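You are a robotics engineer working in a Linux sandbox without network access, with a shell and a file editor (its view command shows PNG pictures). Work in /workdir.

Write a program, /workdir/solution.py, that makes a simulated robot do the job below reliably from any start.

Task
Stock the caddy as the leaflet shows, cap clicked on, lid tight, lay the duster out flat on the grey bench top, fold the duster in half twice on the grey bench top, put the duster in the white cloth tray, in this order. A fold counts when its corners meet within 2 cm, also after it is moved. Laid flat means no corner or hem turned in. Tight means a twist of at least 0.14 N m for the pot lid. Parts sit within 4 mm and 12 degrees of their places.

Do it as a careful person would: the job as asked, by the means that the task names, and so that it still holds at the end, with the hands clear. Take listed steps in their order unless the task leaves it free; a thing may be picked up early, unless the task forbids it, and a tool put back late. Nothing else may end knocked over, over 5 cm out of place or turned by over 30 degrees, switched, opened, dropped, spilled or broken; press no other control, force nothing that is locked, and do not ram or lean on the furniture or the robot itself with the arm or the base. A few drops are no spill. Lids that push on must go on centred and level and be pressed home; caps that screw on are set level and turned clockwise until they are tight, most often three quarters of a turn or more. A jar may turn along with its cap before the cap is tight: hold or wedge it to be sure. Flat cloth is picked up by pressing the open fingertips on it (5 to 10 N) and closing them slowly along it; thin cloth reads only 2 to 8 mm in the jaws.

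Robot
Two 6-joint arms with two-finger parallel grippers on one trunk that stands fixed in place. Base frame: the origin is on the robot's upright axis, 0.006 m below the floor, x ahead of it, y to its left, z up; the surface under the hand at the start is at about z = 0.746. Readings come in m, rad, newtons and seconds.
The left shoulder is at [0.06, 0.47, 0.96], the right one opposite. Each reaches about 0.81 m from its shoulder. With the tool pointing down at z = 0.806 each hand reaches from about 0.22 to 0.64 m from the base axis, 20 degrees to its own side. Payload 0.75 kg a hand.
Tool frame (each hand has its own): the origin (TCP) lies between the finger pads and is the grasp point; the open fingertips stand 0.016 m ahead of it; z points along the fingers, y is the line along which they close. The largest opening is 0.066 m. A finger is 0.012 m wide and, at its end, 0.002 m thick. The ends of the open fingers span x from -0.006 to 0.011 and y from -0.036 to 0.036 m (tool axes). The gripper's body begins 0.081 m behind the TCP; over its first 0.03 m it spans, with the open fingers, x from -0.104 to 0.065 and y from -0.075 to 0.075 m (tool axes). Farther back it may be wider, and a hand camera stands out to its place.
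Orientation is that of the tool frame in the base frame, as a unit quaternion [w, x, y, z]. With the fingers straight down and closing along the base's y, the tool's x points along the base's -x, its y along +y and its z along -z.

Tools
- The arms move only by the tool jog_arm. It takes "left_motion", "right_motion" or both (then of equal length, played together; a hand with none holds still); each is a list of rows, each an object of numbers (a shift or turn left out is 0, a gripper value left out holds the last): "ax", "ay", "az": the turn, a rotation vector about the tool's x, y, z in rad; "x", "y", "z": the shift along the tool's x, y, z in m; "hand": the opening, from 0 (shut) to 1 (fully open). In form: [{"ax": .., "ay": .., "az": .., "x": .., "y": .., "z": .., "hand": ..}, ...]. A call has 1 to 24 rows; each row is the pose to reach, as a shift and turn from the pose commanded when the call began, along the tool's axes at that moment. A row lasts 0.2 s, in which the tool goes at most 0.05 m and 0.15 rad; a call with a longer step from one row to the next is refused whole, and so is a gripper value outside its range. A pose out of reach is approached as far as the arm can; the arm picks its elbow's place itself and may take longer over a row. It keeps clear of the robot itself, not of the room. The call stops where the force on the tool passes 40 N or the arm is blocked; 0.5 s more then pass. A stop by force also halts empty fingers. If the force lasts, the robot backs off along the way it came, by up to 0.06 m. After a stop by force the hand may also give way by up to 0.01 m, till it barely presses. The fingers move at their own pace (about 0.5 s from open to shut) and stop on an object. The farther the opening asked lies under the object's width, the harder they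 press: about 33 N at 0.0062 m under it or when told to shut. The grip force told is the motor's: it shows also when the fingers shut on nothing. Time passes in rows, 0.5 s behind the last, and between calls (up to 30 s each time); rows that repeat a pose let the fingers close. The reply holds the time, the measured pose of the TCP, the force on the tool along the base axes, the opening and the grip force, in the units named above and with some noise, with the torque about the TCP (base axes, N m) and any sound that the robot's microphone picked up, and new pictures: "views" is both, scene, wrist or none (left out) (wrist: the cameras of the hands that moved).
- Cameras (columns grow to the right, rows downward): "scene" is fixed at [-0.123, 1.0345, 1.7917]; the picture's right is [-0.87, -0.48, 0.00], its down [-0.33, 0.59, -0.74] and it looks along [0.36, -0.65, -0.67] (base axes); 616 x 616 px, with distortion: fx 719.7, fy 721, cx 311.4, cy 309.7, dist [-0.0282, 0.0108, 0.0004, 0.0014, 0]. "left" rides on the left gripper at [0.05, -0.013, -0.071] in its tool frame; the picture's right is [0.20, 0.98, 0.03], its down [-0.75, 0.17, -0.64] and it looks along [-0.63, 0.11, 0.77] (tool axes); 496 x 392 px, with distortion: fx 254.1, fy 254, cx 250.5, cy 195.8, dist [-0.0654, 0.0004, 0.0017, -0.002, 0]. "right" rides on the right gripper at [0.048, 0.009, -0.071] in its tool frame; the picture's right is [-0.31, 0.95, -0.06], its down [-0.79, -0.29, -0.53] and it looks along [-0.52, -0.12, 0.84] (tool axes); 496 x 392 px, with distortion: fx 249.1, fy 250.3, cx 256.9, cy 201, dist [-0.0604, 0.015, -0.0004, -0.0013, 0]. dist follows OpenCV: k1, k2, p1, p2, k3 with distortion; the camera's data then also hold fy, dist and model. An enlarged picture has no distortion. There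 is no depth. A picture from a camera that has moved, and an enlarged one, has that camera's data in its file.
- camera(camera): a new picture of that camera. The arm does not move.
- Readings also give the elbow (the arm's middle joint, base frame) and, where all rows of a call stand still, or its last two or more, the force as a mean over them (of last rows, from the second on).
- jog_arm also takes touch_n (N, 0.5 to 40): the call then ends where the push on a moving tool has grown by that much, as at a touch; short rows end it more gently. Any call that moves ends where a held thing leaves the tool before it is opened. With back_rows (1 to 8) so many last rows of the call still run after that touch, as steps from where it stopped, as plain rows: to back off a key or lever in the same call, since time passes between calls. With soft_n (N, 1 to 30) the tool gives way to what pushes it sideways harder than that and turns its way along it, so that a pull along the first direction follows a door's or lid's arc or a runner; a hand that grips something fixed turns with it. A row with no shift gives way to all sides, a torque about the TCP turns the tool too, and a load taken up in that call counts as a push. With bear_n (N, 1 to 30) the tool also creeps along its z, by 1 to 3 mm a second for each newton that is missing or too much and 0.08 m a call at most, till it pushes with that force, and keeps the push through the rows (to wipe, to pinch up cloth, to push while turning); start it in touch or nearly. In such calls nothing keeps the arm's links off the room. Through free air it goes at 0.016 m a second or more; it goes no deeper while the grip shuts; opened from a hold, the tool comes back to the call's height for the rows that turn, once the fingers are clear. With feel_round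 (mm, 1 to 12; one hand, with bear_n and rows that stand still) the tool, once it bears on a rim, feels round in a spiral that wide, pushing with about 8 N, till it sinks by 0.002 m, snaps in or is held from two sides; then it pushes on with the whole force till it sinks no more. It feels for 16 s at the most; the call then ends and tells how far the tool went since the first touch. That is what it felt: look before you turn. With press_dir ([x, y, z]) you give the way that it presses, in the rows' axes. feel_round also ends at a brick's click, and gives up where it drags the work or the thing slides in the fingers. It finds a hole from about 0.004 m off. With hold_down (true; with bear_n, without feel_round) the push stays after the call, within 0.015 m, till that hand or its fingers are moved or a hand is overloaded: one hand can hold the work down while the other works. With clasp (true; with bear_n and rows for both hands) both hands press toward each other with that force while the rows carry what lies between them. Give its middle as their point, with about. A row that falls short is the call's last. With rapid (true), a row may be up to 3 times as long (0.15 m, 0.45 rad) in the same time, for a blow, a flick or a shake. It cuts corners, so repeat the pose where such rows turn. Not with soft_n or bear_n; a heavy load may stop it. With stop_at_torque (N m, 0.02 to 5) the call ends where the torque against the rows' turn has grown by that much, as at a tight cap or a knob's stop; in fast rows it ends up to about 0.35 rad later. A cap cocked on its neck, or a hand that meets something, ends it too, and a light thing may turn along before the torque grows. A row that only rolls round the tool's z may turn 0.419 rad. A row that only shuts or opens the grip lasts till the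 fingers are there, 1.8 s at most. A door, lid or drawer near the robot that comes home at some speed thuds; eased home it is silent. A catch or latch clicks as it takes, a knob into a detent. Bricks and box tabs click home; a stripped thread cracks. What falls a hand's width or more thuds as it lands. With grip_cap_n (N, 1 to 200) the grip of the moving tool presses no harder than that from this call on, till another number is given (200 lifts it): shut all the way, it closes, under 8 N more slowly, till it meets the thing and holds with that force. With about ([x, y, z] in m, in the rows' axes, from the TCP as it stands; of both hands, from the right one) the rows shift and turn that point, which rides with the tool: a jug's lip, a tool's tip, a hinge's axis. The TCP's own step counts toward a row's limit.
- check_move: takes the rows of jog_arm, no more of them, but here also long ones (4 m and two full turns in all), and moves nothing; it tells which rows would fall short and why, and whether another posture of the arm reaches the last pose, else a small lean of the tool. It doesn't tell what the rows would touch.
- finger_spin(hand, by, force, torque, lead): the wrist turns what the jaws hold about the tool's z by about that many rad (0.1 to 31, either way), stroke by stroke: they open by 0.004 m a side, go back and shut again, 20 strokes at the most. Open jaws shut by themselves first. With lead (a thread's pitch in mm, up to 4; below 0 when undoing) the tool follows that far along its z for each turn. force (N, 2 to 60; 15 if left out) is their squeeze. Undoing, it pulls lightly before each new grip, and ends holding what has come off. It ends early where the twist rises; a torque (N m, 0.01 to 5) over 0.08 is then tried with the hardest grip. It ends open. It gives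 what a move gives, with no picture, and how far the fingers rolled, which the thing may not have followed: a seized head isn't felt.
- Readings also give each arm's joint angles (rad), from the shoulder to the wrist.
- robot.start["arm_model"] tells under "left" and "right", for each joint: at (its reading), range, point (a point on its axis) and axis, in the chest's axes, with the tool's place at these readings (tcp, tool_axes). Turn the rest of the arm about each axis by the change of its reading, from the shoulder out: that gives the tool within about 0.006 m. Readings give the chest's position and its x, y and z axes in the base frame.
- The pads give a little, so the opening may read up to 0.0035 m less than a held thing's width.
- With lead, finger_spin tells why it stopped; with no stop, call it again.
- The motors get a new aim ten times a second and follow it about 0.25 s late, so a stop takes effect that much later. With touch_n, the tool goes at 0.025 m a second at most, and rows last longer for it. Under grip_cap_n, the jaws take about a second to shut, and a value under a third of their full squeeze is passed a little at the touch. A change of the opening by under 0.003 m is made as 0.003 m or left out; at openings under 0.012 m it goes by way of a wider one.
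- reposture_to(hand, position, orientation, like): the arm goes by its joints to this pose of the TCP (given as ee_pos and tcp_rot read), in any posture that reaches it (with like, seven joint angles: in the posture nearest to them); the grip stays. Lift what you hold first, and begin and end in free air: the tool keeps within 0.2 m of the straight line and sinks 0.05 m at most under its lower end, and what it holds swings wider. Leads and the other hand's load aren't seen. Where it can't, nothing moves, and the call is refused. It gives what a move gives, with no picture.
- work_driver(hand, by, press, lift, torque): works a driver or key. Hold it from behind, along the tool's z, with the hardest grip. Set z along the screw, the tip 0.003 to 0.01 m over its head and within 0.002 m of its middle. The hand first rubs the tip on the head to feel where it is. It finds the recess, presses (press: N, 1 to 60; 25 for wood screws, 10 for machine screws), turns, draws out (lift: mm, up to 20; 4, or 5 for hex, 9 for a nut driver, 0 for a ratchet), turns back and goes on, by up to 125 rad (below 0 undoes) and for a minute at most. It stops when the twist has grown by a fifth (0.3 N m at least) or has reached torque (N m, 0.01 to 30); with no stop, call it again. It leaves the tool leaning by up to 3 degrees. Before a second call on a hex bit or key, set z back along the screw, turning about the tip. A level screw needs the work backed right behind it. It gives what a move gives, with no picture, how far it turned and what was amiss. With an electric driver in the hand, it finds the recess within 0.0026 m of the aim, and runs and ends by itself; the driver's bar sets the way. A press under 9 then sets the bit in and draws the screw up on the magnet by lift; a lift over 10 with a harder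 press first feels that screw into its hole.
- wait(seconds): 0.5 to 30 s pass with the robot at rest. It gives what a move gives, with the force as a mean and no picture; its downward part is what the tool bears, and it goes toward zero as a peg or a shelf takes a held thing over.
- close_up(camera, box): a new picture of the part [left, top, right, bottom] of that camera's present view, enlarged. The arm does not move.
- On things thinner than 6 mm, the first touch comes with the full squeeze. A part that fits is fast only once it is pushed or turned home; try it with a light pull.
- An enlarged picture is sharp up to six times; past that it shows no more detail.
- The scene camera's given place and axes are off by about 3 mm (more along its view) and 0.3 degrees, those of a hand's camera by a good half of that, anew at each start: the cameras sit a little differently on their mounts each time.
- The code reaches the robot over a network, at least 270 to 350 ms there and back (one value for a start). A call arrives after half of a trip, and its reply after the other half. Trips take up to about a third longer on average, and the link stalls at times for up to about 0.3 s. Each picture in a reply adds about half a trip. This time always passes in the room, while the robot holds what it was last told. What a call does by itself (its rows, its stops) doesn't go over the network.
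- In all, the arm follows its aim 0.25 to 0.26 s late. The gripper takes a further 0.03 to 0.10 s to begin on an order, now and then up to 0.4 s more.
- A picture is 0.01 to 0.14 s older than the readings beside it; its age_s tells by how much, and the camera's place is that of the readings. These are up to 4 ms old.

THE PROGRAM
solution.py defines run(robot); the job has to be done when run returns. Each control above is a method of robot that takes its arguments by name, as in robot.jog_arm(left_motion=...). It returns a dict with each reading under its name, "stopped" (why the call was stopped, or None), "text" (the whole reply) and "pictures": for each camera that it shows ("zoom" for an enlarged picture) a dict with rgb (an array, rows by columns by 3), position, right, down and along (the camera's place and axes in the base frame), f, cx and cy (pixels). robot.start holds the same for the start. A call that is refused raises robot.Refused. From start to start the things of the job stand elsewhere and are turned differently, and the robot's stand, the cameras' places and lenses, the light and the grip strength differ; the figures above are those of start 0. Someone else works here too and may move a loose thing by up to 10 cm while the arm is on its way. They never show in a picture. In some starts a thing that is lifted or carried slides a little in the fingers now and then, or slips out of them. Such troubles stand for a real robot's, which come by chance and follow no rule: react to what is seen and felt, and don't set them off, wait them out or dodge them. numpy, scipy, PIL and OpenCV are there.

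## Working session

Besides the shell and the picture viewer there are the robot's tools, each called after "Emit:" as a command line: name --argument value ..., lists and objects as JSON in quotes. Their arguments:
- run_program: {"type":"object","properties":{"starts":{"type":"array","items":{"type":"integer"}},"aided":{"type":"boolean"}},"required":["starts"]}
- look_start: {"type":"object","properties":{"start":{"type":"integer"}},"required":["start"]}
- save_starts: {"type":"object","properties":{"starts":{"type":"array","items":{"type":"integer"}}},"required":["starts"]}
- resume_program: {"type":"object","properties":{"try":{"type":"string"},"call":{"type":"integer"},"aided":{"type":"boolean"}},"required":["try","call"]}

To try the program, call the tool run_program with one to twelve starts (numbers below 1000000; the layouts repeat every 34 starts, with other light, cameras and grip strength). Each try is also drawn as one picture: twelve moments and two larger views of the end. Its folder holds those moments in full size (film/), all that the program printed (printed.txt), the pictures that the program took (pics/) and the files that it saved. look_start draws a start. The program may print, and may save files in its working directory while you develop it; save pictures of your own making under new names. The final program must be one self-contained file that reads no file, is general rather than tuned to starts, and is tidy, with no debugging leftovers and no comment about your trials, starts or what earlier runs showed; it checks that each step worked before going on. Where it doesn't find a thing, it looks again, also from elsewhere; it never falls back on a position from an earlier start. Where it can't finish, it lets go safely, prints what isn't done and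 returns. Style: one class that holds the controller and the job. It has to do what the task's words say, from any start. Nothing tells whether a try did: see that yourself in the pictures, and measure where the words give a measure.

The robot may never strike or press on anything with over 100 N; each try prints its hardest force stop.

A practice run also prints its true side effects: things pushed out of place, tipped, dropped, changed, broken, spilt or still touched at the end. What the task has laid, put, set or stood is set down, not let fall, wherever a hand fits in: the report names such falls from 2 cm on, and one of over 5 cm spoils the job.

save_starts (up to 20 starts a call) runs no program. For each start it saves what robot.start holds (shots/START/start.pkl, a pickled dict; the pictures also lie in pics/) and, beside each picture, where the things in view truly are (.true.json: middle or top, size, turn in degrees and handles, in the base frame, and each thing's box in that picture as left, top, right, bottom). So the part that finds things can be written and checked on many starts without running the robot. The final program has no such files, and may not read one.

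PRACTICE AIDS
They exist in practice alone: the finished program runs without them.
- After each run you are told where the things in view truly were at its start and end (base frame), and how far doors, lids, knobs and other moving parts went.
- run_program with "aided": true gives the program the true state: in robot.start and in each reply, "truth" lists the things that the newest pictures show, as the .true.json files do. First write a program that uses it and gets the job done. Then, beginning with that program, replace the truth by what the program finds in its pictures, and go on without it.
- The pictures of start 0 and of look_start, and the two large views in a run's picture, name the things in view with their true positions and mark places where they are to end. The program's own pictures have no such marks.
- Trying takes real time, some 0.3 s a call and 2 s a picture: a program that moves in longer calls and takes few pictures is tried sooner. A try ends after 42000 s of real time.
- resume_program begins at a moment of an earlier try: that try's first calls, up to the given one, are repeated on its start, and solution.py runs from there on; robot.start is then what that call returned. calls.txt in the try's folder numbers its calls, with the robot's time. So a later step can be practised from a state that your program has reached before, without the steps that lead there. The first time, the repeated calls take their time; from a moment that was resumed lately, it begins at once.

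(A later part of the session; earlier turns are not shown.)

Emit:
run_program --starts '[1,3,4,7,8,9,11,22,23,24,25,27]' --aided true

```text
start 1: the program ran to its end; ended at 2688 s after 1287 calls; force stops 0; side effects: none; picture: runs/085_start1/film.png
truly, at the start (base frame, m): care caddy middle [0.513, 0.212, 0.761], turned -91.0 degrees; spray can middle [0.39, 0.393, 0.797], turned -151.0 degrees; grease pot middle [0.378, 0.129, 0.772], turned 153.0 degrees; oil bottle middle [0.536, 0.396, 0.796], turned 115.0 degrees; wire brush middle [0.392, -0.287, 0.765], turned -106.0 degrees; brass rod middle [0.349, -0.27, 0.764], turned 78.0 degrees; polishing stone middle [0.304, -0.289, 0.76], turned 76.0 degrees; can cap middle [0.353, -0.014, 0.76], turned 99.0 degrees; pot lid middle [0.381, -0.121, 0.753], turned 28.0 degrees; duster middle [0.554, -0.073, 0.764], its own corners [[0.469, -0.009, 0.747], [0.477, -0.124, 0.765], [0.623, -0.083, 0.747], [0.597, 0.039, 0.747]], 29% lying open; tool rest middle [0.35, -0.245, 0.752], turned -104.0 degrees; cloth tray middle [0.532, -0.421, 0.759], turned -106.0 degrees
truly, at the end (base frame, m): care caddy middle [0.528, 0.352, 0.761], turned -87.0 degrees; spray can middle [0.541, 0.417, 0.804], turned -162.0 degrees; grease pot middle [0.548, 0.293, 0.779], turned -12.0 degrees; oil bottle middle [0.546, 0.357, 0.803], turned 49.0 degrees; wire brush middle [0.494, 0.414, 0.809], turned -21.0 degrees; brass rod middle [0.495, 0.355, 0.808], turned 0.0 degrees; polishing stone middle [0.499, 0.29, 0.803], turned 3.0 degrees; can cap middle [0.541, 0.417, 0.847], turned 133.0 degrees; pot lid middle [0.548, 0.293, 0.803], turned -145.0 degrees; duster middle [0.476, 0.037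, 0.749], its own corners [[0.369, 0.229, 0.751], [0.359, -0.095, 0.747], [0.571, -0.136, 0.747], [0.589, 0.172, 0.747]], 93% lying open; grey bench top top [0.595, -0.093, 0.746], turned -88.0 degrees; white cloth tray top [0.532, -0.421, 0.75], turned -106.0 degrees; leaflet middle [0.757, 0.261, 0.879], turned -92.0 degrees; tool rest middle [0.359, -0.242, 0.752], turned -104.0 degrees; cloth tray middle [0.532, -0.421, 0.759], turned -106.0 degrees
Traceback (most recent call last):
  File "solution.py", line 2675, in run
    try: experiment(job)
         ~~~~~~~~~~^^^^^
  File "solution.py", line 2694, in experiment
    j.achieve(j.fold_duster,tries=3);j.mark('folded');j.achieve(j.put_away,tries=2);j.mark('end')
    ~~~~~~~~~^^^^^^^^^^^^^^^^^^^^^^^
  File "solution.py", line 2543, in achieve
    raise RuntimeError(trouble)
RuntimeError: the duster is not folded

start 3: the program ran to its end; ended at 1477 s after 745 calls; force stops 0; side effects: none; picture: runs/085_start3/film.png
truly, at the start (base frame, m): care caddy middle [0.56, 0.248, 0.753], turned -86.0 degrees; spray can middle [0.459, 0.28, 0.789], turned -164.0 degrees; grease pot middle [0.317, 0.144, 0.764], turned 140.0 degrees; oil bottle middle [0.421, 0.415, 0.788], turned -47.0 degrees; wire brush middle [0.373, -0.386, 0.757], turned 16.0 degrees; brass rod middle [0.33, -0.399, 0.756], turned 158.0 degrees; polishing stone middle [0.287, -0.408, 0.751], turned -22.0 degrees; can cap middle [0.299, 0.298, 0.752], turned -24.0 degrees; pot lid middle [0.598, 0.078, 0.745], turned -112.0 degrees; duster middle [0.517, -0.079, 0.757], its own corners [[0.454, -0.006, 0.739], [0.416, -0.115, 0.739], [0.597, -0.098, 0.739], [0.584, 0.037, 0.739]], 30% lying open; white cloth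 tray top [0.659, -0.365, 0.742], turned -108.0 degrees; tool rest middle [0.355, -0.406, 0.744], turned -22.0 degrees; cloth tray middle [0.659, -0.365, 0.751], turned -108.0 degrees
truly, at the end (base frame, m): care caddy middle [0.557, 0.342, 0.753], turned -82.0 degrees; spray can middle [0.565, 0.409, 0.796], turned -161.0 degrees; grease pot middle [0.582, 0.288, 0.771], turned -102.0 degrees; oil bottle middle [0.574, 0.35, 0.795], turned -108.0 degrees; wire brush middle [0.518, 0.401, 0.801], turned 131.0 degrees; brass rod middle [0.525, 0.343, 0.8], turned -165.0 degrees; polishing stone middle [0.531, 0.281, 0.795], turned 98.0 degrees; can cap middle [0.565, 0.409, 0.839], turned -6.0 degrees; pot lid middle [0.582, 0.288, 0.795], turned 3.0 degrees; duster middle [0.402, -0.025, 0.742], its own corners [[0.346, 0.149, 0.741], [0.344, -0.202, 0.749], [0.339, -0.203, 0.744], [0.345, 0.153, 0.739]], 49% lying open; grey bench top top [0.573, -0.073, 0.738], turned -91.0 degrees; white cloth tray top [0.659, -0.365, 0.742], turned -108.0 degrees; tool rest middle [0.362, -0.405, 0.744], turned -21.0 degrees; cloth tray middle [0.659, -0.365, 0.751], turned -108.0 degrees
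Traceback (most recent call last):
  File "solution.py", line 2675, in run
    try: experiment(job)
         ~~~~~~~~~~^^^^^
  File "solution.py", line 2694, in experiment
    j.achieve(j.fold_duster,tries=3);j.mark('folded');j.achieve(j.put_away,tries=2);j.mark('end')
    ~~~~~~~~~^^^^^^^^^^^^^^^^^^^^^^^
  File "solution.py", line 2539, in achieve
    return step(*arguments)
  File "solution.py", line 2399, in fold_duster
    if self.folds: raise KeyError('bad fold')  #D
                   ^^^^^^^^^^^^^^^^^^^^^^^^^^
KeyError: 'bad fold'

start 4: the program ran to its end; ended at 1806 s after 909 calls; force stops 0; side effects: polishing cloth is still touched; picture: runs/085_start4/film.png
truly, at the start (base frame, m): care caddy middle [0.42, 0.346, 0.75], turned -98.0 degrees; spray can middle [0.458, 0.158, 0.786], turned 100.0 degrees; grease pot middle [0.426, 0.496, 0.761], turned -93.0 degrees; oil bottle middle [0.536, 0.153, 0.785], turned 35.0 degrees; wire brush middle [0.4, -0.329, 0.748], turned -107.0 degrees; brass rod middle [0.36, -0.314, 0.751], turned -141.0 degrees; polishing stone middle [0.315, -0.296, 0.747], turned -141.0 degrees; can cap middle [0.326, 0.132, 0.748], turned 38.0 degrees; pot lid middle [0.397, 0.11, 0.741], turned 143.0 degrees; duster middle [0.501, -0.015, 0.751], its own corners [[0.401, 0.016, 0.736], [0.42, -0.087, 0.751], [0.599, 0.005, 0.736], [0.515, 0.12, 0.736]], 36% lying open; grey bench top top [0.583, -0.006, 0.735], turned -87.0 degrees; white cloth tray top [0.61, -0.355, 0.739], turned -97.0 degrees; tool rest middle [0.352, -0.37, 0.741], turned -141.0 degrees
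truly, at the end (base frame, m): care caddy middle [0.433, 0.408, 0.75], turned -95.0 degrees; spray can middle [0.455, 0.471, 0.793], turned 127.0 degrees; grease pot middle [0.446, 0.347, 0.768], turned 72.0 degrees; oil bottle middle [0.452, 0.412, 0.792], turned 121.0 degrees; wire brush middle [0.407, 0.475, 0.798], turned 85.0 degrees; brass rod middle [0.402, 0.414, 0.797], turned 14.0 degrees; polishing stone middle [0.395, 0.353, 0.792], turned 84.0 degrees; can cap middle [0.455, 0.471, 0.836], turned 67.0 degrees; pot lid middle [0.446, 0.347, 0.792], turned -126.0 degrees; duster middle [0.48, -0.14, 0.882], its own corners [[0.472, -0.14, 0.744], [0.461, -0.169, 0.921], [0.46, -0.218, 0.969], [0.463, -0.157, 0.754]], 14% lying open; grey bench top top [0.583, -0.006, 0.735], turned -87.0 degrees; white cloth tray top [0.61, -0.355, 0.739], turned -97.0 degrees; leaflet middle [0.74, 0.35, 0.868], turned -93.0 degrees; cloth tray middle [0.61, -0.355, 0.747], turned -97.0 degrees; tool rest middle [0.352, -0.37, 0.741], turned -141.0 degrees
Traceback (most recent call last):
  File "solution.py", line 2675, in run
    try: experiment(job)
         ~~~~~~~~~~^^^^^
  File "solution.py", line 2694, in experiment
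    j.achieve(j.fold_duster,tries=3);j.mark('folded');j.achieve(j.put_away,tries=2);j.mark('end')
    ~~~~~~~~~^^^^^^^^^^^^^^^^^^^^^^^
  File "solution.py", line 2543, in achieve
    raise RuntimeError(trouble)
RuntimeError: stopped in row 3 (left hand): the held thing left the tool; the commanded pose is now the measured one

start 7: the program ran to its end; ended at 1007 s after 557 calls; force stops 0; side effects: none; picture: runs/085_start7/film.png
truly, at the start (base frame, m): care caddy middle [0.524, 0.152, 0.746], turned -134.0 degrees; spray can middle [0.293, 0.064, 0.781], turned -52.0 degrees; grease pot middle [0.481, 0.358, 0.757], turned 159.0 degrees; oil bottle middle [0.299, -0.055, 0.781], turned -91.0 degrees; wire brush middle [0.409, -0.434, 0.75], turned 73.0 degrees; brass rod middle [0.354, -0.463, 0.749], turned 40.0 degrees; polishing stone middle [0.309, -0.467, 0.737], turned 35.0 degrees; can cap middle [0.35, 0.148, 0.744], turned 16.0 degrees; pot lid middle [0.397, -0.056, 0.737], turned -134.0 degrees; duster middle [0.565, -0.128, 0.747], its own corners [[0.438, -0.089, 0.732], [0.487, -0.194, 0.732], [0.644, -0.129, 0.732], [0.592, 0.0, 0.732]], 31% lying open; grey bench top top [0.61, -0.132, 0.731], turned -90.0 degrees; white cloth tray top [0.637, -0.463, 0.735], turned -91.0 degrees; tool rest middle [0.403, -0.42, 0.737], turned -69.0 degrees
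truly, at the end (base frame, m): care caddy middle [0.582, 0.268, 0.746], turned -119.0 degrees; spray can middle [0.629, 0.315, 0.788], turned -26.0 degrees; grease pot middle [0.57, 0.21, 0.764], turned 23.0 degrees; oil bottle middle [0.601, 0.263, 0.788], turned 1.0 degrees; wire brush middle [0.591, 0.344, 0.794], turned -30.0 degrees; brass rod middle [0.557, 0.287, 0.793], turned 13.0 degrees; polishing stone middle [0.526, 0.234, 0.788], turned 61.0 degrees; can cap middle [0.629, 0.315, 0.832], turned 35.0 degrees; pot lid middle [0.57, 0.21, 0.787], turned 32.0 degrees; duster middle [0.455, -0.084, 0.734], its own corners [[0.37, 0.087, 0.733], [0.413, -0.264, 0.732], [0.474, -0.26, 0.732], [0.359, 0.073, 0.732]], 49% lying open; grey bench top top [0.61, -0.132, 0.731], turned -90.0 degrees; white cloth tray top [0.637, -0.463, 0.735], turned -91.0 degrees; tool rest middle [0.406, -0.419, 0.737], turned -69.0 degrees; cloth tray middle [0.637, -0.463, 0.743], turned -91.0 degrees
Traceback (most recent call last):
  File "solution.py", line 2675, in run
    try: experiment(job)
         ~~~~~~~~~~^^^^^
  File "solution.py", line 2694, in experiment
    j.achieve(j.fold_duster,tries=3);j.mark('folded');j.achieve(j.put_away,tries=2);j.mark('end')
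    ~~~~~~~~~^^^^^^^^^^^^^^^^^^^^^^^
  File "solution.py", line 2543, in achieve
    raise RuntimeError(trouble)
RuntimeError: the duster is out of reach

start 8: the program ran to its end; ended at 304 s after 189 calls; force stops 0; side effects: care can is still touched; care cap is still touched; picture: runs/085_start8/film.png
truly, at the start (base frame, m): care caddy middle [0.506, 0.292, 0.752], turned -72.0 degrees; spray can middle [0.313, 0.435, 0.787], turned -8.0 degrees; grease pot middle [0.398, 0.459, 0.763], turned 59.0 degrees; oil bottle middle [0.256, 0.177, 0.787], turned -63.0 degrees; wire brush middle [0.407, -0.386, 0.75], turned -71.0 degrees; brass rod middle [0.364, -0.401, 0.754], turned 57.0 degrees; polishing stone middle [0.317, -0.402, 0.755], turned -23.0 degrees; can cap middle [0.333, 0.29, 0.75], turned 75.0 degrees; pot lid middle [0.372, 0.174, 0.743], turned 154.0 degrees; duster middle [0.48, -0.038, 0.753], its own corners [[0.389, 0.001, 0.738], [0.392, -0.11, 0.738], [0.566, -0.027, 0.738], [0.48, 0.085, 0.738]], 33% lying open; grey bench top top [0.566, -0.018, 0.737], turned -83.0 degrees; white cloth tray top [0.633, -0.377, 0.741], turned -98.0 degrees
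truly, at the end (base frame, m): care caddy middle [0.506, 0.292, 0.752], turned -72.0 degrees; spray can middle [0.505, 0.359, 0.816], turned -19.0 degrees; grease pot middle [0.541, 0.243, 0.77], turned 34.0 degrees; oil bottle middle [0.509, 0.267, 0.781], turned -3.0 degrees; wire brush middle [0.407, -0.386, 0.75], turned -71.0 degrees; brass rod middle [0.364, -0.401, 0.754], turned 57.0 degrees; polishing stone middle [0.317, -0.402, 0.755], turned -23.0 degrees; can cap middle [0.509, 0.357, 0.859], turned 88.0 degrees; pot lid middle [0.372, 0.174, 0.743], turned 154.0 degrees; duster middle [0.48, -0.038, 0.753], its own corners [[0.389, 0.001, 0.738], [0.392, -0.11, 0.738], [0.566, -0.027, 0.738], [0.48, 0.085, 0.738]], 33% lying open; grey bench top top [0.566, -0.018, 0.737], turned -83.0 degrees; white cloth tray top [0.633, -0.377, 0.741], turned -98.0 degrees; leaflet middle [0.707, 0.273, 0.869], turned -90.0 degrees; tool rest middle [0.357, -0.424, 0.743], turned -123.0 degrees; cloth tray middle [0.633, -0.377, 0.749], turned -98.0 degrees
Traceback (most recent call last):
  File "solution.py", line 2675, in run
    try: experiment(job)
         ~~~~~~~~~~^^^^^
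  File "solution.py", line 2690, in experiment
    j.achieve(j.stock,n,tries=6)
    ~~~~~~~~~^^^^^^^^^^^^^^^^^^^
  File "solution.py", line 2543, in achieve
    raise RuntimeError(trouble)
RuntimeError: something is in the hand's way

start 9: the program ran to its end; ended at 292 s after 179 calls; force stops 0; side effects: none; picture: runs/085_start9/film.png
truly, at the start (base frame, m): care caddy middle [0.521, 0.258, 0.761], turned -4.0 degrees; spray can middle [0.484, 0.066, 0.797], turned -88.0 degrees; grease pot middle [0.336, 0.164, 0.772], turned 148.0 degrees; oil bottle middle [0.539, 0.04, 0.796], turned -92.0 degrees; wire brush middle [0.405, -0.427, 0.761], turned 24.0 degrees; brass rod middle [0.363, -0.414, 0.764], turned 25.0 degrees; polishing stone middle [0.322, -0.398, 0.759], turned 24.0 degrees; can cap middle [0.669, -0.025, 0.76], turned -101.0 degrees; pot lid middle [0.436, -0.032, 0.753], turned -84.0 degrees; duster middle [0.523, -0.225, 0.764], its own corners [[0.453, -0.154, 0.747], [0.449, -0.283, 0.748], [0.601, -0.238, 0.747], [0.62, -0.137, 0.761]], 28% lying open; grey bench top top [0.616, -0.187, 0.746], turned -89.0 degrees; white cloth tray top [0.609, -0.498, 0.75], turned -108.0 degrees; tool rest middle [0.382, -0.383, 0.752], turned -156.0 degrees; cloth tray middle [0.609, -0.498, 0.759], turned -108.0 degrees
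truly, at the end (base frame, m): care caddy middle [0.521, 0.258, 0.761], turned -4.0 degrees; spray can middle [0.458, 0.281, 0.804], turned -71.0 degrees; grease pot middle [0.579, 0.273, 0.779], turned -179.0 degrees; oil bottle middle [0.517, 0.277, 0.803], turned 171.0 degrees; wire brush middle [0.405, -0.427, 0.761], turned 24.0 degrees; brass rod middle [0.363, -0.414, 0.764], turned 25.0 degrees; polishing stone middle [0.322, -0.398, 0.759], turned 24.0 degrees; can cap middle [0.694, -0.01, 0.76], turned -169.0 degrees; pot lid middle [0.436, -0.032, 0.753], turned -84.0 degrees; duster middle [0.523, -0.225, 0.764], its own corners [[0.453, -0.154, 0.747], [0.449, -0.283, 0.748], [0.601, -0.238, 0.747], [0.62, -0.137, 0.761]], 28% lying open; grey bench top top [0.616, -0.187, 0.746], turned -89.0 degrees; white cloth tray top [0.609, -0.498, 0.75], turned -108.0 degrees; cloth tray middle [0.609, -0.498, 0.759], turned -108.0 degrees; tool rest middle [0.382, -0.383, 0.752], turned -156.0 degrees
Traceback (most recent call last):
  File "solution.py", line 2675, in run
    try: experiment(job)
         ~~~~~~~~~~^^^^^
  File "solution.py", line 2690, in experiment
    j.achieve(j.stock,n,tries=6)
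    ~~~~~~~~~^^^^^^^^^^^^^^^^^^^
  File "solution.py", line 2543, in achieve
    raise RuntimeError(trouble)
RuntimeError: the cap is out of reach

start 11: the program ran to its end; ended at 1680 s after 825 calls; force stops 2, the hardest at 41 N; side effects: none; picture: runs/085_start11/film.png
truly, at the start (base frame, m): care caddy middle [0.56, 0.292, 0.76], turned -86.0 degrees; spray can middle [0.35, 0.332, 0.796], turned -1.0 degrees; grease pot middle [0.4, 0.181, 0.771], turned -61.0 degrees; oil bottle middle [0.41, 0.07, 0.795], turned 102.0 degrees; wire brush middle [0.35, -0.285, 0.764], turned 117.0 degrees; brass rod middle [0.291, -0.304, 0.763], turned 100.0 degrees; polishing stone middle [0.239, -0.301, 0.751], turned 7.0 degrees; can cap middle [0.433, 0.276, 0.758], turned 25.0 degrees; pot lid middle [0.555, 0.141, 0.751], turned 148.0 degrees; duster middle [0.428, -0.028, 0.764], its own corners [[0.34, 0.032, 0.746], [0.33, -0.066, 0.752], [0.518, -0.013, 0.746], [0.427, 0.072, 0.78]], 30% lying open; grey bench top top [0.553, -0.052, 0.745], turned -96.0 degrees; white cloth tray top [0.491, -0.425, 0.749], turned -117.0 degrees; tool rest middle [0.32, -0.263, 0.751], turned -57.0 degrees; cloth tray middle [0.491, -0.425, 0.757], turned -117.0 degrees
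truly, at the end (base frame, m): care caddy middle [0.574, 0.345, 0.76], turned -87.0 degrees; spray can middle [0.589, 0.411, 0.803], turned 16.0 degrees; grease pot middle [0.595, 0.288, 0.778], turned -144.0 degrees; oil bottle middle [0.592, 0.352, 0.802], turned 95.0 degrees; wire brush middle [0.54, 0.407, 0.808], turned 36.0 degrees; brass rod middle [0.543, 0.347, 0.807], turned 72.0 degrees; polishing stone middle [0.547, 0.284, 0.802], turned 4.0 degrees; can cap middle [0.589, 0.411, 0.846], turned 43.0 degrees; pot lid middle [0.595, 0.288, 0.802], turned -111.0 degrees; duster middle [0.489, -0.419, 0.754], its own corners [[0.468, -0.314, 0.757], [0.488, -0.311, 0.758], [0.483, -0.324, 0.765], [0.471, -0.314, 0.752]], 26% lying open; grey bench top top [0.553, -0.052, 0.745], turned -96.0 degrees; white cloth tray top [0.491, -0.425, 0.749], turned -117.0 degrees; cloth tray middle [0.491, -0.425, 0.757], turned -117.0 degrees; tool rest middle [0.344, -0.263, 0.751], turned -59.0 degrees

start 22: the program ran to its end; ended at 1724 s after 873 calls; force stops 0; side effects: none; picture: runs/085_start22/film.png
truly, at the start (base frame, m): care caddy middle [0.505, 0.306, 0.753], turned 93.0 degrees; spray can middle [0.618, 0.246, 0.789], turned 106.0 degrees; grease pot middle [0.342, -0.081, 0.764], turned 151.0 degrees; oil bottle middle [0.51, 0.104, 0.788], turned -16.0 degrees; wire brush middle [0.384, -0.322, 0.754], turned -144.0 degrees; brass rod middle [0.34, -0.308, 0.756], turned -173.0 degrees; polishing stone middle [0.299, -0.288, 0.752], turned -144.0 degrees; can cap middle [0.379, 0.06, 0.752], turned -57.0 degrees; pot lid middle [0.298, 0.304, 0.745], turned -84.0 degrees; duster middle [0.526, -0.083, 0.758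], its own corners [[0.414, -0.05, 0.746], [0.45, -0.151, 0.74], [0.617, -0.073, 0.739], [0.55, 0.045, 0.74]], 28% lying open; grey bench top top [0.573, -0.041, 0.738], turned -88.0 degrees; white cloth tray top [0.651, -0.277, 0.742], turned -120.0 degrees; tool rest middle [0.333, -0.334, 0.744], turned -144.0 degrees; cloth tray middle [0.651, -0.277, 0.751], turned -120.0 degrees
truly, at the end (base frame, m): care caddy middle [0.471, 0.405, 0.753], turned 85.0 degrees; spray can middle [0.449, 0.343, 0.796], turned 89.0 degrees; grease pot middle [0.458, 0.464, 0.771], turned -15.0 degrees; oil bottle middle [0.453, 0.402, 0.795], turned -50.0 degrees; wire brush middle [0.495, 0.339, 0.801], turned -5.0 degrees; brass rod middle [0.503, 0.396, 0.8], turned -59.0 degrees; polishing stone middle [0.505, 0.46, 0.795], turned -5.0 degrees; can cap middle [0.449, 0.343, 0.839], turned -44.0 degrees; pot lid middle [0.458, 0.464, 0.795], turned -16.0 degrees; duster middle [0.353, 0.101, 0.751], its own corners [[0.302, 0.133, 0.739], [0.33, 0.07, 0.764], [0.47, 0.063, 0.739], [0.307, -0.005, 0.74]], 22% lying open; grey bench top top [0.573, -0.041, 0.738], turned -88.0 degrees; white cloth tray top [0.651, -0.277, 0.742], turned -120.0 degrees; tool rest middle [0.333, -0.334, 0.744], turned -144.0 degrees; cloth tray middle [0.651, -0.277, 0.751], turned -120.0 degrees
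Traceback (most recent call last):
  File "solution.py", line 2675, in run
    try: experiment(job)
         ~~~~~~~~~~^^^^^
  File "solution.py", line 2694, in experiment
    j.achieve(j.fold_duster,tries=3);j.mark('folded');j.achieve(j.put_away,tries=2);j.mark('end')
    ~~~~~~~~~^^^^^^^^^^^^^^^^^^^^^^^
  File "solution.py", line 2543, in achieve
    raise RuntimeError(trouble)
RuntimeError: the duster is not folded

start 23: the program ran to its end; ended at 1107 s after 550 calls; force stops 0; side effects: none; picture: runs/085_start23/film.png
truly, at the start (base frame, m): care caddy middle [0.552, 0.241, 0.747], turned -105.0 degrees; spray can middle [0.53, 0.072, 0.783], turned 171.0 degrees; grease pot middle [0.322, 0.303, 0.758], turned -160.0 degrees; oil bottle middle [0.297, 0.017, 0.782], turned -89.0 degrees; wire brush middle [0.43, -0.414, 0.746], turned 42.0 degrees; brass rod middle [0.384, -0.414, 0.749], turned 42.0 degrees; polishing stone middle [0.332, -0.41, 0.738], turned 6.0 degrees; can cap middle [0.396, 0.013, 0.746], turned -72.0 degrees; pot lid middle [0.513, 0.389, 0.739], turned -11.0 degrees; duster middle [0.537, -0.112, 0.75], its own corners [[0.459, -0.037, 0.733], [0.445, -0.153, 0.736], [0.617, -0.122, 0.733], [0.621, -0.012, 0.739]], 27% lying open; grey bench top top [0.601, -0.057, 0.732], turned -84.0 degrees; white cloth tray top [0.704, -0.385, 0.736], turned -73.0 degrees; tool rest middle [0.373, -0.343, 0.738], turned -138.0 degrees
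truly, at the end (base frame, m): care caddy middle [0.612, 0.361, 0.747], turned -102.0 degrees; spray can middle [0.644, 0.42, 0.79], turned -162.0 degrees; grease pot middle [0.618, 0.299, 0.765], turned 110.0 degrees; oil bottle middle [0.631, 0.362, 0.789], turned -117.0 degrees; wire brush middle [0.596, 0.429, 0.795], turned 78.0 degrees; brass rod middle [0.583, 0.371, 0.794], turned 66.0 degrees; polishing stone middle [0.568, 0.311, 0.789], turned 166.0 degrees; can cap middle [0.644, 0.42, 0.833], turned -34.0 degrees; pot lid middle [0.618, 0.299, 0.789], turned 35.0 degrees; duster middle [0.539, 0.013, 0.737], its own corners [[0.614, 0.082, 0.736], [0.617, 0.085, 0.736], [0.627, 0.075, 0.748], [0.611, 0.087, 0.735]], 26% lying open; grey bench top top [0.601, -0.057, 0.732], turned -84.0 degrees; white cloth tray top [0.704, -0.385, 0.736], turned -73.0 degrees; leaflet middle [0.796, 0.181, 0.865], turned -88.0 degrees
Traceback (most recent call last):
  File "solution.py", line 2675, in run
    try: experiment(job)
         ~~~~~~~~~~^^^^^
  File "solution.py", line 2694, in experiment
    j.achieve(j.fold_duster,tries=3);j.mark('folded');j.achieve(j.put_away,tries=2);j.mark('end')
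    ~~~~~~~~~^^^^^^^^^^^^^^^^^^^^^^^
  File "solution.py", line 2539, in achieve
    return step(*arguments)
  File "solution.py", line 2399, in fold_duster
    if self.folds: raise KeyError('bad fold')  #D
                   ^^^^^^^^^^^^^^^^^^^^^^^^^^
KeyError: 'bad fold'

start 24: the program ran to its end; ended at 1759 s after 880 calls; force stops 0; side effects: none; picture: runs/085_start24/film.png
truly, at the start (base frame, m): care caddy middle [0.549, 0.237, 0.748], turned -66.0 degrees; spray can middle [0.36, 0.155, 0.784], turned -85.0 degrees; grease pot middle [0.385, -0.016, 0.759], turned 133.0 degrees; oil bottle middle [0.335, 0.226, 0.783], turned -168.0 degrees; wire brush middle [0.359, -0.419, 0.751], turned -125.0 degrees; brass rod middle [0.314, -0.427, 0.747], turned 54.0 degrees; polishing stone middle [0.268, -0.429, 0.739], turned -146.0 degrees; can cap middle [0.454, 0.021, 0.746], turned -89.0 degrees; pot lid middle [0.554, 0.083, 0.739], turned -14.0 degrees; duster middle [0.5, -0.1, 0.751], its own corners [[0.404, -0.048, 0.738], [0.411, -0.162, 0.737], [0.569, -0.096, 0.734], [0.549, 0.019, 0.757]], 28% lying open; grey bench top top [0.595, -0.101, 0.733], turned -95.0 degrees; white cloth tray top [0.662, -0.322, 0.737], turned -93.0 degrees; tool rest middle [0.379, -0.41, 0.739], turned -125.0 degrees
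truly, at the end (base frame, m): care caddy middle [0.518, 0.342, 0.748], turned -72.0 degrees; grease pot middle [0.554, 0.294, 0.766], turned -20.0 degrees; oil bottle middle [0.534, 0.353, 0.79], turned 148.0 degrees; wire brush middle [0.468, 0.394, 0.796], turned -71.0 degrees; brass rod middle [0.48, 0.167, 0.739], turned 19.0 degrees; polishing stone middle [0.507, 0.28, 0.79], turned 13.0 degrees; can cap middle [0.514, 0.409, 0.834], turned -57.0 degrees; pot lid middle [0.554, 0.294, 0.79], turned 117.0 degrees; duster middle [0.365, -0.093, 0.747], its own corners [[0.316, -0.097, 0.754], [0.356, -0.121, 0.771], [0.374, -0.161, 0.734], [0.277, 0.019, 0.734]], 29% lying open; grey bench top top [0.595, -0.101, 0.733], turned -95.0 degrees; white cloth tray top [0.662, -0.322, 0.737], turned -93.0 degrees; tool rest middle [0.38, -0.409, 0.739], turned -126.0 degrees; cloth tray middle [0.662, -0.322, 0.745], turned -93.0 degrees
Traceback (most recent call last):
  File "solution.py", line 2675, in run
    try: experiment(job)
         ~~~~~~~~~~^^^^^
  File "solution.py", line 2694, in experiment
    j.achieve(j.fold_duster,tries=3);j.mark('folded');j.achieve(j.put_away,tries=2);j.mark('end')
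    ~~~~~~~~~^^^^^^^^^^^^^^^^^^^^^^^
  File "solution.py", line 2543, in achieve
    raise RuntimeError(trouble)
RuntimeError: the duster is not folded

start 25: the program ran to its end; ended at 253 s after 157 calls; force stops 0; side effects: none; picture: runs/085_start25/film.png
truly, at the start (base frame, m): care caddy middle [0.518, 0.249, 0.747], turned -74.0 degrees; spray can middle [0.381, 0.37, 0.782], turned -9.0 degrees; grease pot middle [0.303, 0.07, 0.758], turned 112.0 degrees; oil bottle middle [0.371, -0.135, 0.782], turned -174.0 degrees; wire brush middle [0.429, -0.452, 0.75], turned 117.0 degrees; brass rod middle [0.383, -0.44, 0.748], turned -63.0 degrees; polishing stone middle [0.342, -0.428, 0.738], turned 13.0 degrees; can cap middle [0.419, 0.019, 0.745], turned 130.0 degrees; pot lid middle [0.333, 0.244, 0.738], turned 163.0 degrees; duster middle [0.492, -0.08, 0.749], its own corners [[0.401, 0.005, 0.732], [0.403, -0.134, 0.732], [0.571, -0.084, 0.732], [0.519, 0.036, 0.732]], 29% lying open; grey bench top top [0.595, -0.076, 0.732], turned -84.0 degrees; white cloth tray top [0.681, -0.416, 0.736], turned -91.0 degrees
truly, at the end (base frame, m): care caddy middle [0.518, 0.249, 0.747], turned -74.0 degrees; spray can middle [0.517, 0.317, 0.789], turned -9.0 degrees; grease pot middle [0.303, 0.07, 0.758], turned 112.0 degrees; oil bottle middle [0.534, 0.259, 0.789], turned -64.0 degrees; wire brush middle [0.429, -0.452, 0.75], turned 117.0 degrees; brass rod middle [0.383, -0.44, 0.748], turned -63.0 degrees; polishing stone middle [0.342, -0.428, 0.738], turned 13.0 degrees; can cap middle [0.419, 0.019, 0.745], turned 130.0 degrees; pot lid middle [0.333, 0.244, 0.738], turned 163.0 degrees; duster middle [0.492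, -0.08, 0.749], its own corners [[0.401, 0.005, 0.732], [0.403, -0.134, 0.732], [0.571, -0.084, 0.732], [0.519, 0.036, 0.732]], 29% lying open; grey bench top top [0.595, -0.076, 0.732], turned -84.0 degrees; white cloth tray top [0.681, -0.416, 0.736], turned -91.0 degrees; leaflet middle [0.782, 0.234, 0.864], turned -80.0 degrees
Traceback (most recent call last):
  File "solution.py", line 2675, in run
    try: experiment(job)
         ~~~~~~~~~~^^^^^
  File "solution.py", line 2690, in experiment
    j.achieve(j.stock,n,tries=6)
    ~~~~~~~~~^^^^^^^^^^^^^^^^^^^
  File "solution.py", line 2543, in achieve
    raise RuntimeError(trouble)
RuntimeError: the oil is not where it was

start 27: the program ran to its end; ended at 1222 s after 610 calls; force stops 0; side effects: none; picture: runs/085_start27/film.png
truly, at the start (base frame, m): care caddy middle [0.604, 0.366, 0.751], turned 89.0 degrees; spray can middle [0.59, 0.12, 0.786], turned -177.0 degrees; grease pot middle [0.505, 0.129, 0.762], turned -20.0 degrees; oil bottle middle [0.411, 0.25, 0.786], turned -174.0 degrees; wire brush middle [0.387, -0.226, 0.749], turned -60.0 degrees; brass rod middle [0.348, -0.246, 0.75], turned -84.0 degrees; polishing stone middle [0.285, -0.275, 0.742], turned -161.0 degrees; can cap middle [0.37, 0.448, 0.749], turned 11.0 degrees; pot lid middle [0.33, -0.046, 0.742], turned -51.0 degrees; duster middle [0.497, -0.054, 0.754], its own corners [[0.388, -0.007, 0.737], [0.417, -0.107, 0.75], [0.57, -0.056, 0.737], [0.544, 0.067, 0.737]], 27% lying open; grey bench top top [0.59, -0.047, 0.736], turned -92.0 degrees; white cloth tray top [0.604, -0.339, 0.74], turned -83.0 degrees; tool rest middle [0.381, -0.294, 0.742], turned -84.0 degrees; cloth tray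 middle [0.604, -0.339, 0.748], turned -83.0 degrees
truly, at the end (base frame, m): care caddy middle [0.604, 0.371, 0.751], turned 88.0 degrees; spray can middle [0.584, 0.307, 0.793], turned -158.0 degrees; grease pot middle [0.59, 0.43, 0.769], turned -109.0 degrees; oil bottle middle [0.586, 0.367, 0.793], turned 138.0 degrees; wire brush middle [0.633, 0.306, 0.798], turned 133.0 degrees; brass rod middle [0.636, 0.365, 0.798], turned -104.0 degrees; polishing stone middle [0.638, 0.428, 0.793], turned -92.0 degrees; can cap middle [0.584, 0.307, 0.837], turned 2.0 degrees; pot lid middle [0.59, 0.43, 0.792], turned 69.0 degrees; duster middle [0.604, -0.336, 0.744], its own corners [[0.542, -0.25, 0.743], [0.532, -0.265, 0.743], [0.542, -0.261, 0.762], [0.536, -0.253, 0.742]], 26% lying open; grey bench top top [0.59, -0.047, 0.736], turned -92.0 degrees; white cloth tray top [0.604, -0.339, 0.74], turned -83.0 degrees; cloth tray middle [0.604, -0.339, 0.748], turned -83.0 degrees; tool rest middle [0.381, -0.295, 0.742], turned -84.0 degrees
```

```bash
cd /workdir; cat tmp/n.sh; tmp/n.sh '085*' 'MARK (cal|stocked|site|turned|folded|end)|FAILED|Error' | cut -c1-150
```

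```text
#!/bin/bash
# usage: n.sh RUNGLOB 'regex' [width]
for d in /workdir/runs/$1; do echo "== $(basename $d)"; grep -E "$2" $d/notes.txt | sed -e "s/('vs truth', /(/" -e 's/  */ /g' | cut -c1-${3:-170}; done
== 085_start1
[59 94.1] MARK cal real 109 cpu 10
[364 692.4] MARK stocked real 775 cpu 37
[383 723.1] MARK site real 816 cpu 42
[576 1149.3] FAILED fold_duster () stopped in row 12 (left hand): the held thing left the tool; the commanded pose is now the measured one
[929 1910.7] FAILED fold_duster () the duster is not folded
[1287 2688.1] FAILED fold_duster () the duster is not folded
 raise RuntimeError(trouble)
RuntimeError: the duster is not folded
== 085_start11
[59 93.9] MARK cal real 107 cpu 9
[390 731.6] MARK stocked real 821 cpu 47
[409 757.6] MARK site real 858 cpu 51
[432 814.2] FAILED fold_duster () stopped in row 4 (left hand): the held thing left the tool; the commanded pose is now the measured one
[742 1492.1] MARK turned real 2926 cpu 70
[752 1518.6] FAILED fold_duster () stopped in row 7 (left hand): the force on the tool passed its limit at 41 N (the readings are from after the stop)
[760 1534.6] MARK turned real 3013 cpu 72
[796 1618.1] MARK folded real 3242 cpu 72
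[825 1679.0] MARK end real 3404 cpu 77
== 085_start22
[66 98.5] MARK cal real 111 cpu 10
[134 216.3] FAILED stock ('cap',) the cap is not where it was
[170 277.2] FAILED stock ('lid',) stopped in row 5 (left hand): the held thing left the tool; the commanded pose is now the measured one
[443 812.8] MARK stocked real 919 cpu 41
[462 839.2] MARK site real 958 cpu 46
[687 1309.9] FAILED fold_duster () the duster is not folded
[732 1393.5] FAILED fold_duster () stopped in row 3 (left hand): the held thing left the tool; the commanded pose is now the measured one
[873 1723.8] FAILED fold_duster () the duster is not folded
 raise RuntimeError(trouble)
RuntimeError: the duster is not folded
== 085_start23
[61 99.8] MARK cal real 109 cpu 10
[345 662.3] FAILED stock ('stone',) the stone can't be taken this way
[383 734.4] MARK stocked real 824 cpu 39
[402 762.2] MARK site real 864 cpu 44
[513 1022.3] MARK turned real 1559 cpu 55
 if self.folds: raise KeyError('bad fold') #D
KeyError: 'bad fold'
== 085_start24
[59 89.3] MARK cal real 107 cpu 10
[157 247.4] FAILED stock ('lid',) the lid is not where it was
[303 530.0] FAILED stock ('brush',) the brush can't be taken this way
[380 681.3] FAILED stock ('rod',) something is in the hand's way
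[465 843.2] MARK stocked real 966 cpu 46
[484 870.5] MARK site real 1005 cpu 50
[605 1129.7] FAILED fold_duster () the duster slipped out of the fingers
[742 1445.5] FAILED fold_duster () the duster is not folded
[880 1758.5] FAILED fold_duster () the duster is not folded
 raise RuntimeError(trouble)
RuntimeError: the duster is not folded
== 085_start25
[64 108.5] MARK cal real 115 cpu 10
[106 181.4] FAILED stock ('oil',) the oil didn't stay in its place
[119 201.0] FAILED stock ('oil',) the oil is not where it was
[128 213.5] FAILED stock ('oil',) the oil is not where it was
[137 226.0] FAILED stock ('oil',) the oil is not where it was
[147 239.1] FAILED stock ('oil',) the oil is not where it was
[157 252.0] FAILED stock ('oil',) the oil is not where it was
 raise RuntimeError(trouble)
RuntimeError: the oil is not where it was
== 085_start27
[59 91.0] MARK cal real 105 cpu 9
[323 608.6] FAILED stock ('rod',) the rod can't be taken this way
[334 628.9] FAILED stock ('rod',) stopped in row 6 (right hand): the held thing left the tool; the commanded pose is now the measured one
[378 724.7] FAILED stock ('stone',) the stone can't be taken this way
[384 734.3] FAILED stock ('stone',) the stone can't be taken this way
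[421 807.6] MARK stocked real 899 cpu 45
[440 832.1] MARK site real 934 cpu 49
[536 1060.1] MARK turned real 1497 cpu 63
[573 1146.2] MARK folded real 1737 cpu 63
[610 1221.0] MARK end real 1930 cpu 69
== 085_start3
[59 90.3] MARK cal real 105 cpu 9
[124 205.0] FAILED stock ('cap',) the cap is not where it was
[369 677.8] FAILED stock ('rod',) stopped in row 6 (right hand): the held thing left the tool; the commanded pose is now the measured one
[379 704.9] FAILED stock ('rod',) the rod can't be taken this way
[448 842.7] MARK stocked real 934 cpu 47
[467 870.2] MARK site real 973 cpu 51
[534 1020.4] FAILED fold_duster () the duster slipped out of the fingers
[635 1237.0] FAILED fold_duster () the duster slipped out of the fingers
 if self.folds: raise KeyError('bad fold') #D
KeyError: 'bad fold'
== 085_start4
[59 93.7] MARK cal real 111 cpu 10
[346 636.1] FAILED stock ('stone',) the stone can't be taken this way
[383 703.5] MARK stocked real 788 cpu 40
[402 728.8] MARK site real 824 cpu 45
[717 1406.3] FAILED fold_duster () the duster is not folded
[846 1681.5] FAILED fold_duster () stopped in row 8 (left hand): the held thing left the tool; the commanded pose is now the measured one
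[909 1806.3] FAILED fold_duster () stopped in row 3 (left hand): the held thing left the tool; the commanded pose is now the measured one
 raise RuntimeError(trouble)
RuntimeError: stopped in row 3 (left hand): the held thing left the tool; the commanded pose is now the measured one
== 085_start7
[58 84.8] MARK cal real 101 cpu 9
[444 795.8] MARK stocked real 926 cpu 42
[463 824.7] MARK site real 967 cpu 46
[546 992.9] FAILED fold_duster () the duster is out of reach
[552 1000.1] FAILED fold_duster () the duster is out of reach
[557 1005.9] FAILED fold_duster () the duster is out of reach
 raise RuntimeError(trouble)
RuntimeError: the duster is out of reach
== 085_start8
[59 93.4] MARK cal real 101 cpu 10
[146 245.0] FAILED stock ('cap',) the cap doesn't click on
[154 256.2] FAILED stock ('cap',) something is in the hand's way
[162 266.8] FAILED stock ('cap',) something is in the hand's way
[171 279.2] FAILED stock ('cap',) something is in the hand's way
[180 291.5] FAILED stock ('cap',) something is in the hand's way
[189 303.9] FAILED stock ('cap',) something is in the hand's way
 raise RuntimeError(trouble)
RuntimeError: something is in the hand's way
== 085_start9
[80 128.9] MARK cal real 137 cpu 10
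[151 254.8] FAILED stock ('cap',) the jaws missed the cap
[159 268.5] FAILED stock ('cap',) the cap is out of reach
[164 273.9] FAILED stock ('cap',) the cap is out of reach
[169 279.4] FAILED stock ('cap',) the cap is out of reach
[174 284.9] FAILED stock ('cap',) the cap is out of reach
[179 290.3] FAILED stock ('cap',) the cap is out of reach
 raise RuntimeError(trouble)
RuntimeError: the cap is out of reach
```

```bash
cd /workdir; cat tmp/cl.py; for s in 1 3 4 7 11 22 23 24 27; do echo -n "$s: "; ls runs/085_start$s/fit_*_cloth.jpg | wc -l; done; python tmp/cl.py 8 240 '085_start1'
```

```text
"""cl.py COLS W RUNGLOB... : the cloth charts of some runs, one run per row"""
from dev.util import *
cols,w=int(sys.argv[1]),int(sys.argv[2]);ims=[]
for g in sys.argv[3:]:
  for r in sorted(glob.glob('runs/'+g)):
    L=[cv2.resize(cv2.imread(f),(w,w),interpolation=cv2.INTER_AREA) for f in sorted(glob.glob(r+'/fit_*_cloth.jpg'))]
    while len(L)%cols:L.append(np.zeros((w,w,3),np.uint8))
    ims+=L
mont(ims,'tmp/o.png',cols)
1: 37
3: 14
4: 21
7: 8
11: 23
22: 30
23: 10
24: 35
27: 14
```

View /workdir/tmp/o.png

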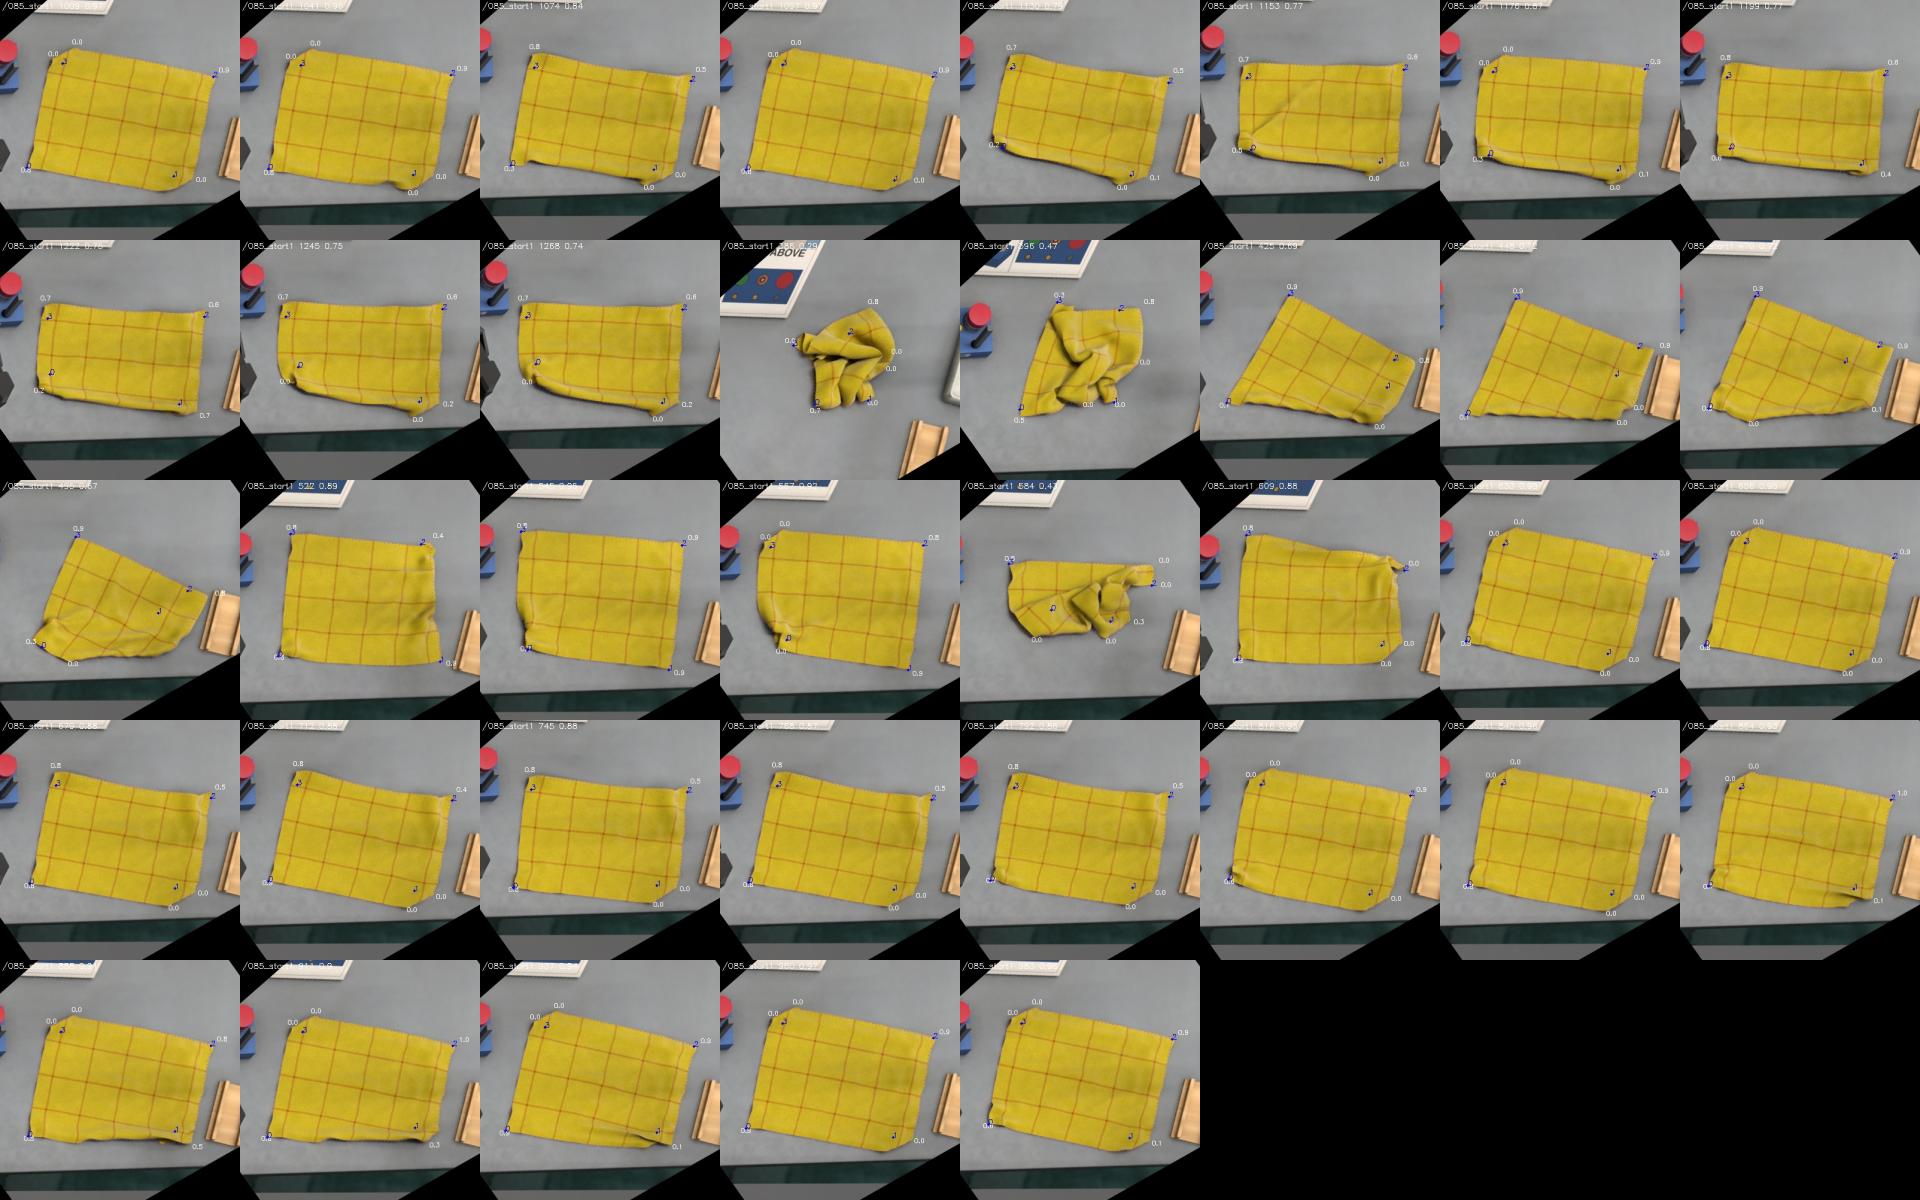

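```bash
cd /workdir && sed -i "s|sorted(glob.glob(r+'/fit_\*_cloth.jpg'))|sorted(glob.glob(r+'/fit_*_cloth.jpg'),key=lambda f:int(f.split('fit_')[1].split('_')[0]))[:int(os.environ.get('N',99))]|; s|^cols,w|import os\ncols,w|" tmp/cl.py && N=22 python tmp/cl.py 11 180 085_start3 085_start4 085_start7 085_start11 085_start23
```

```text
(no output)
```

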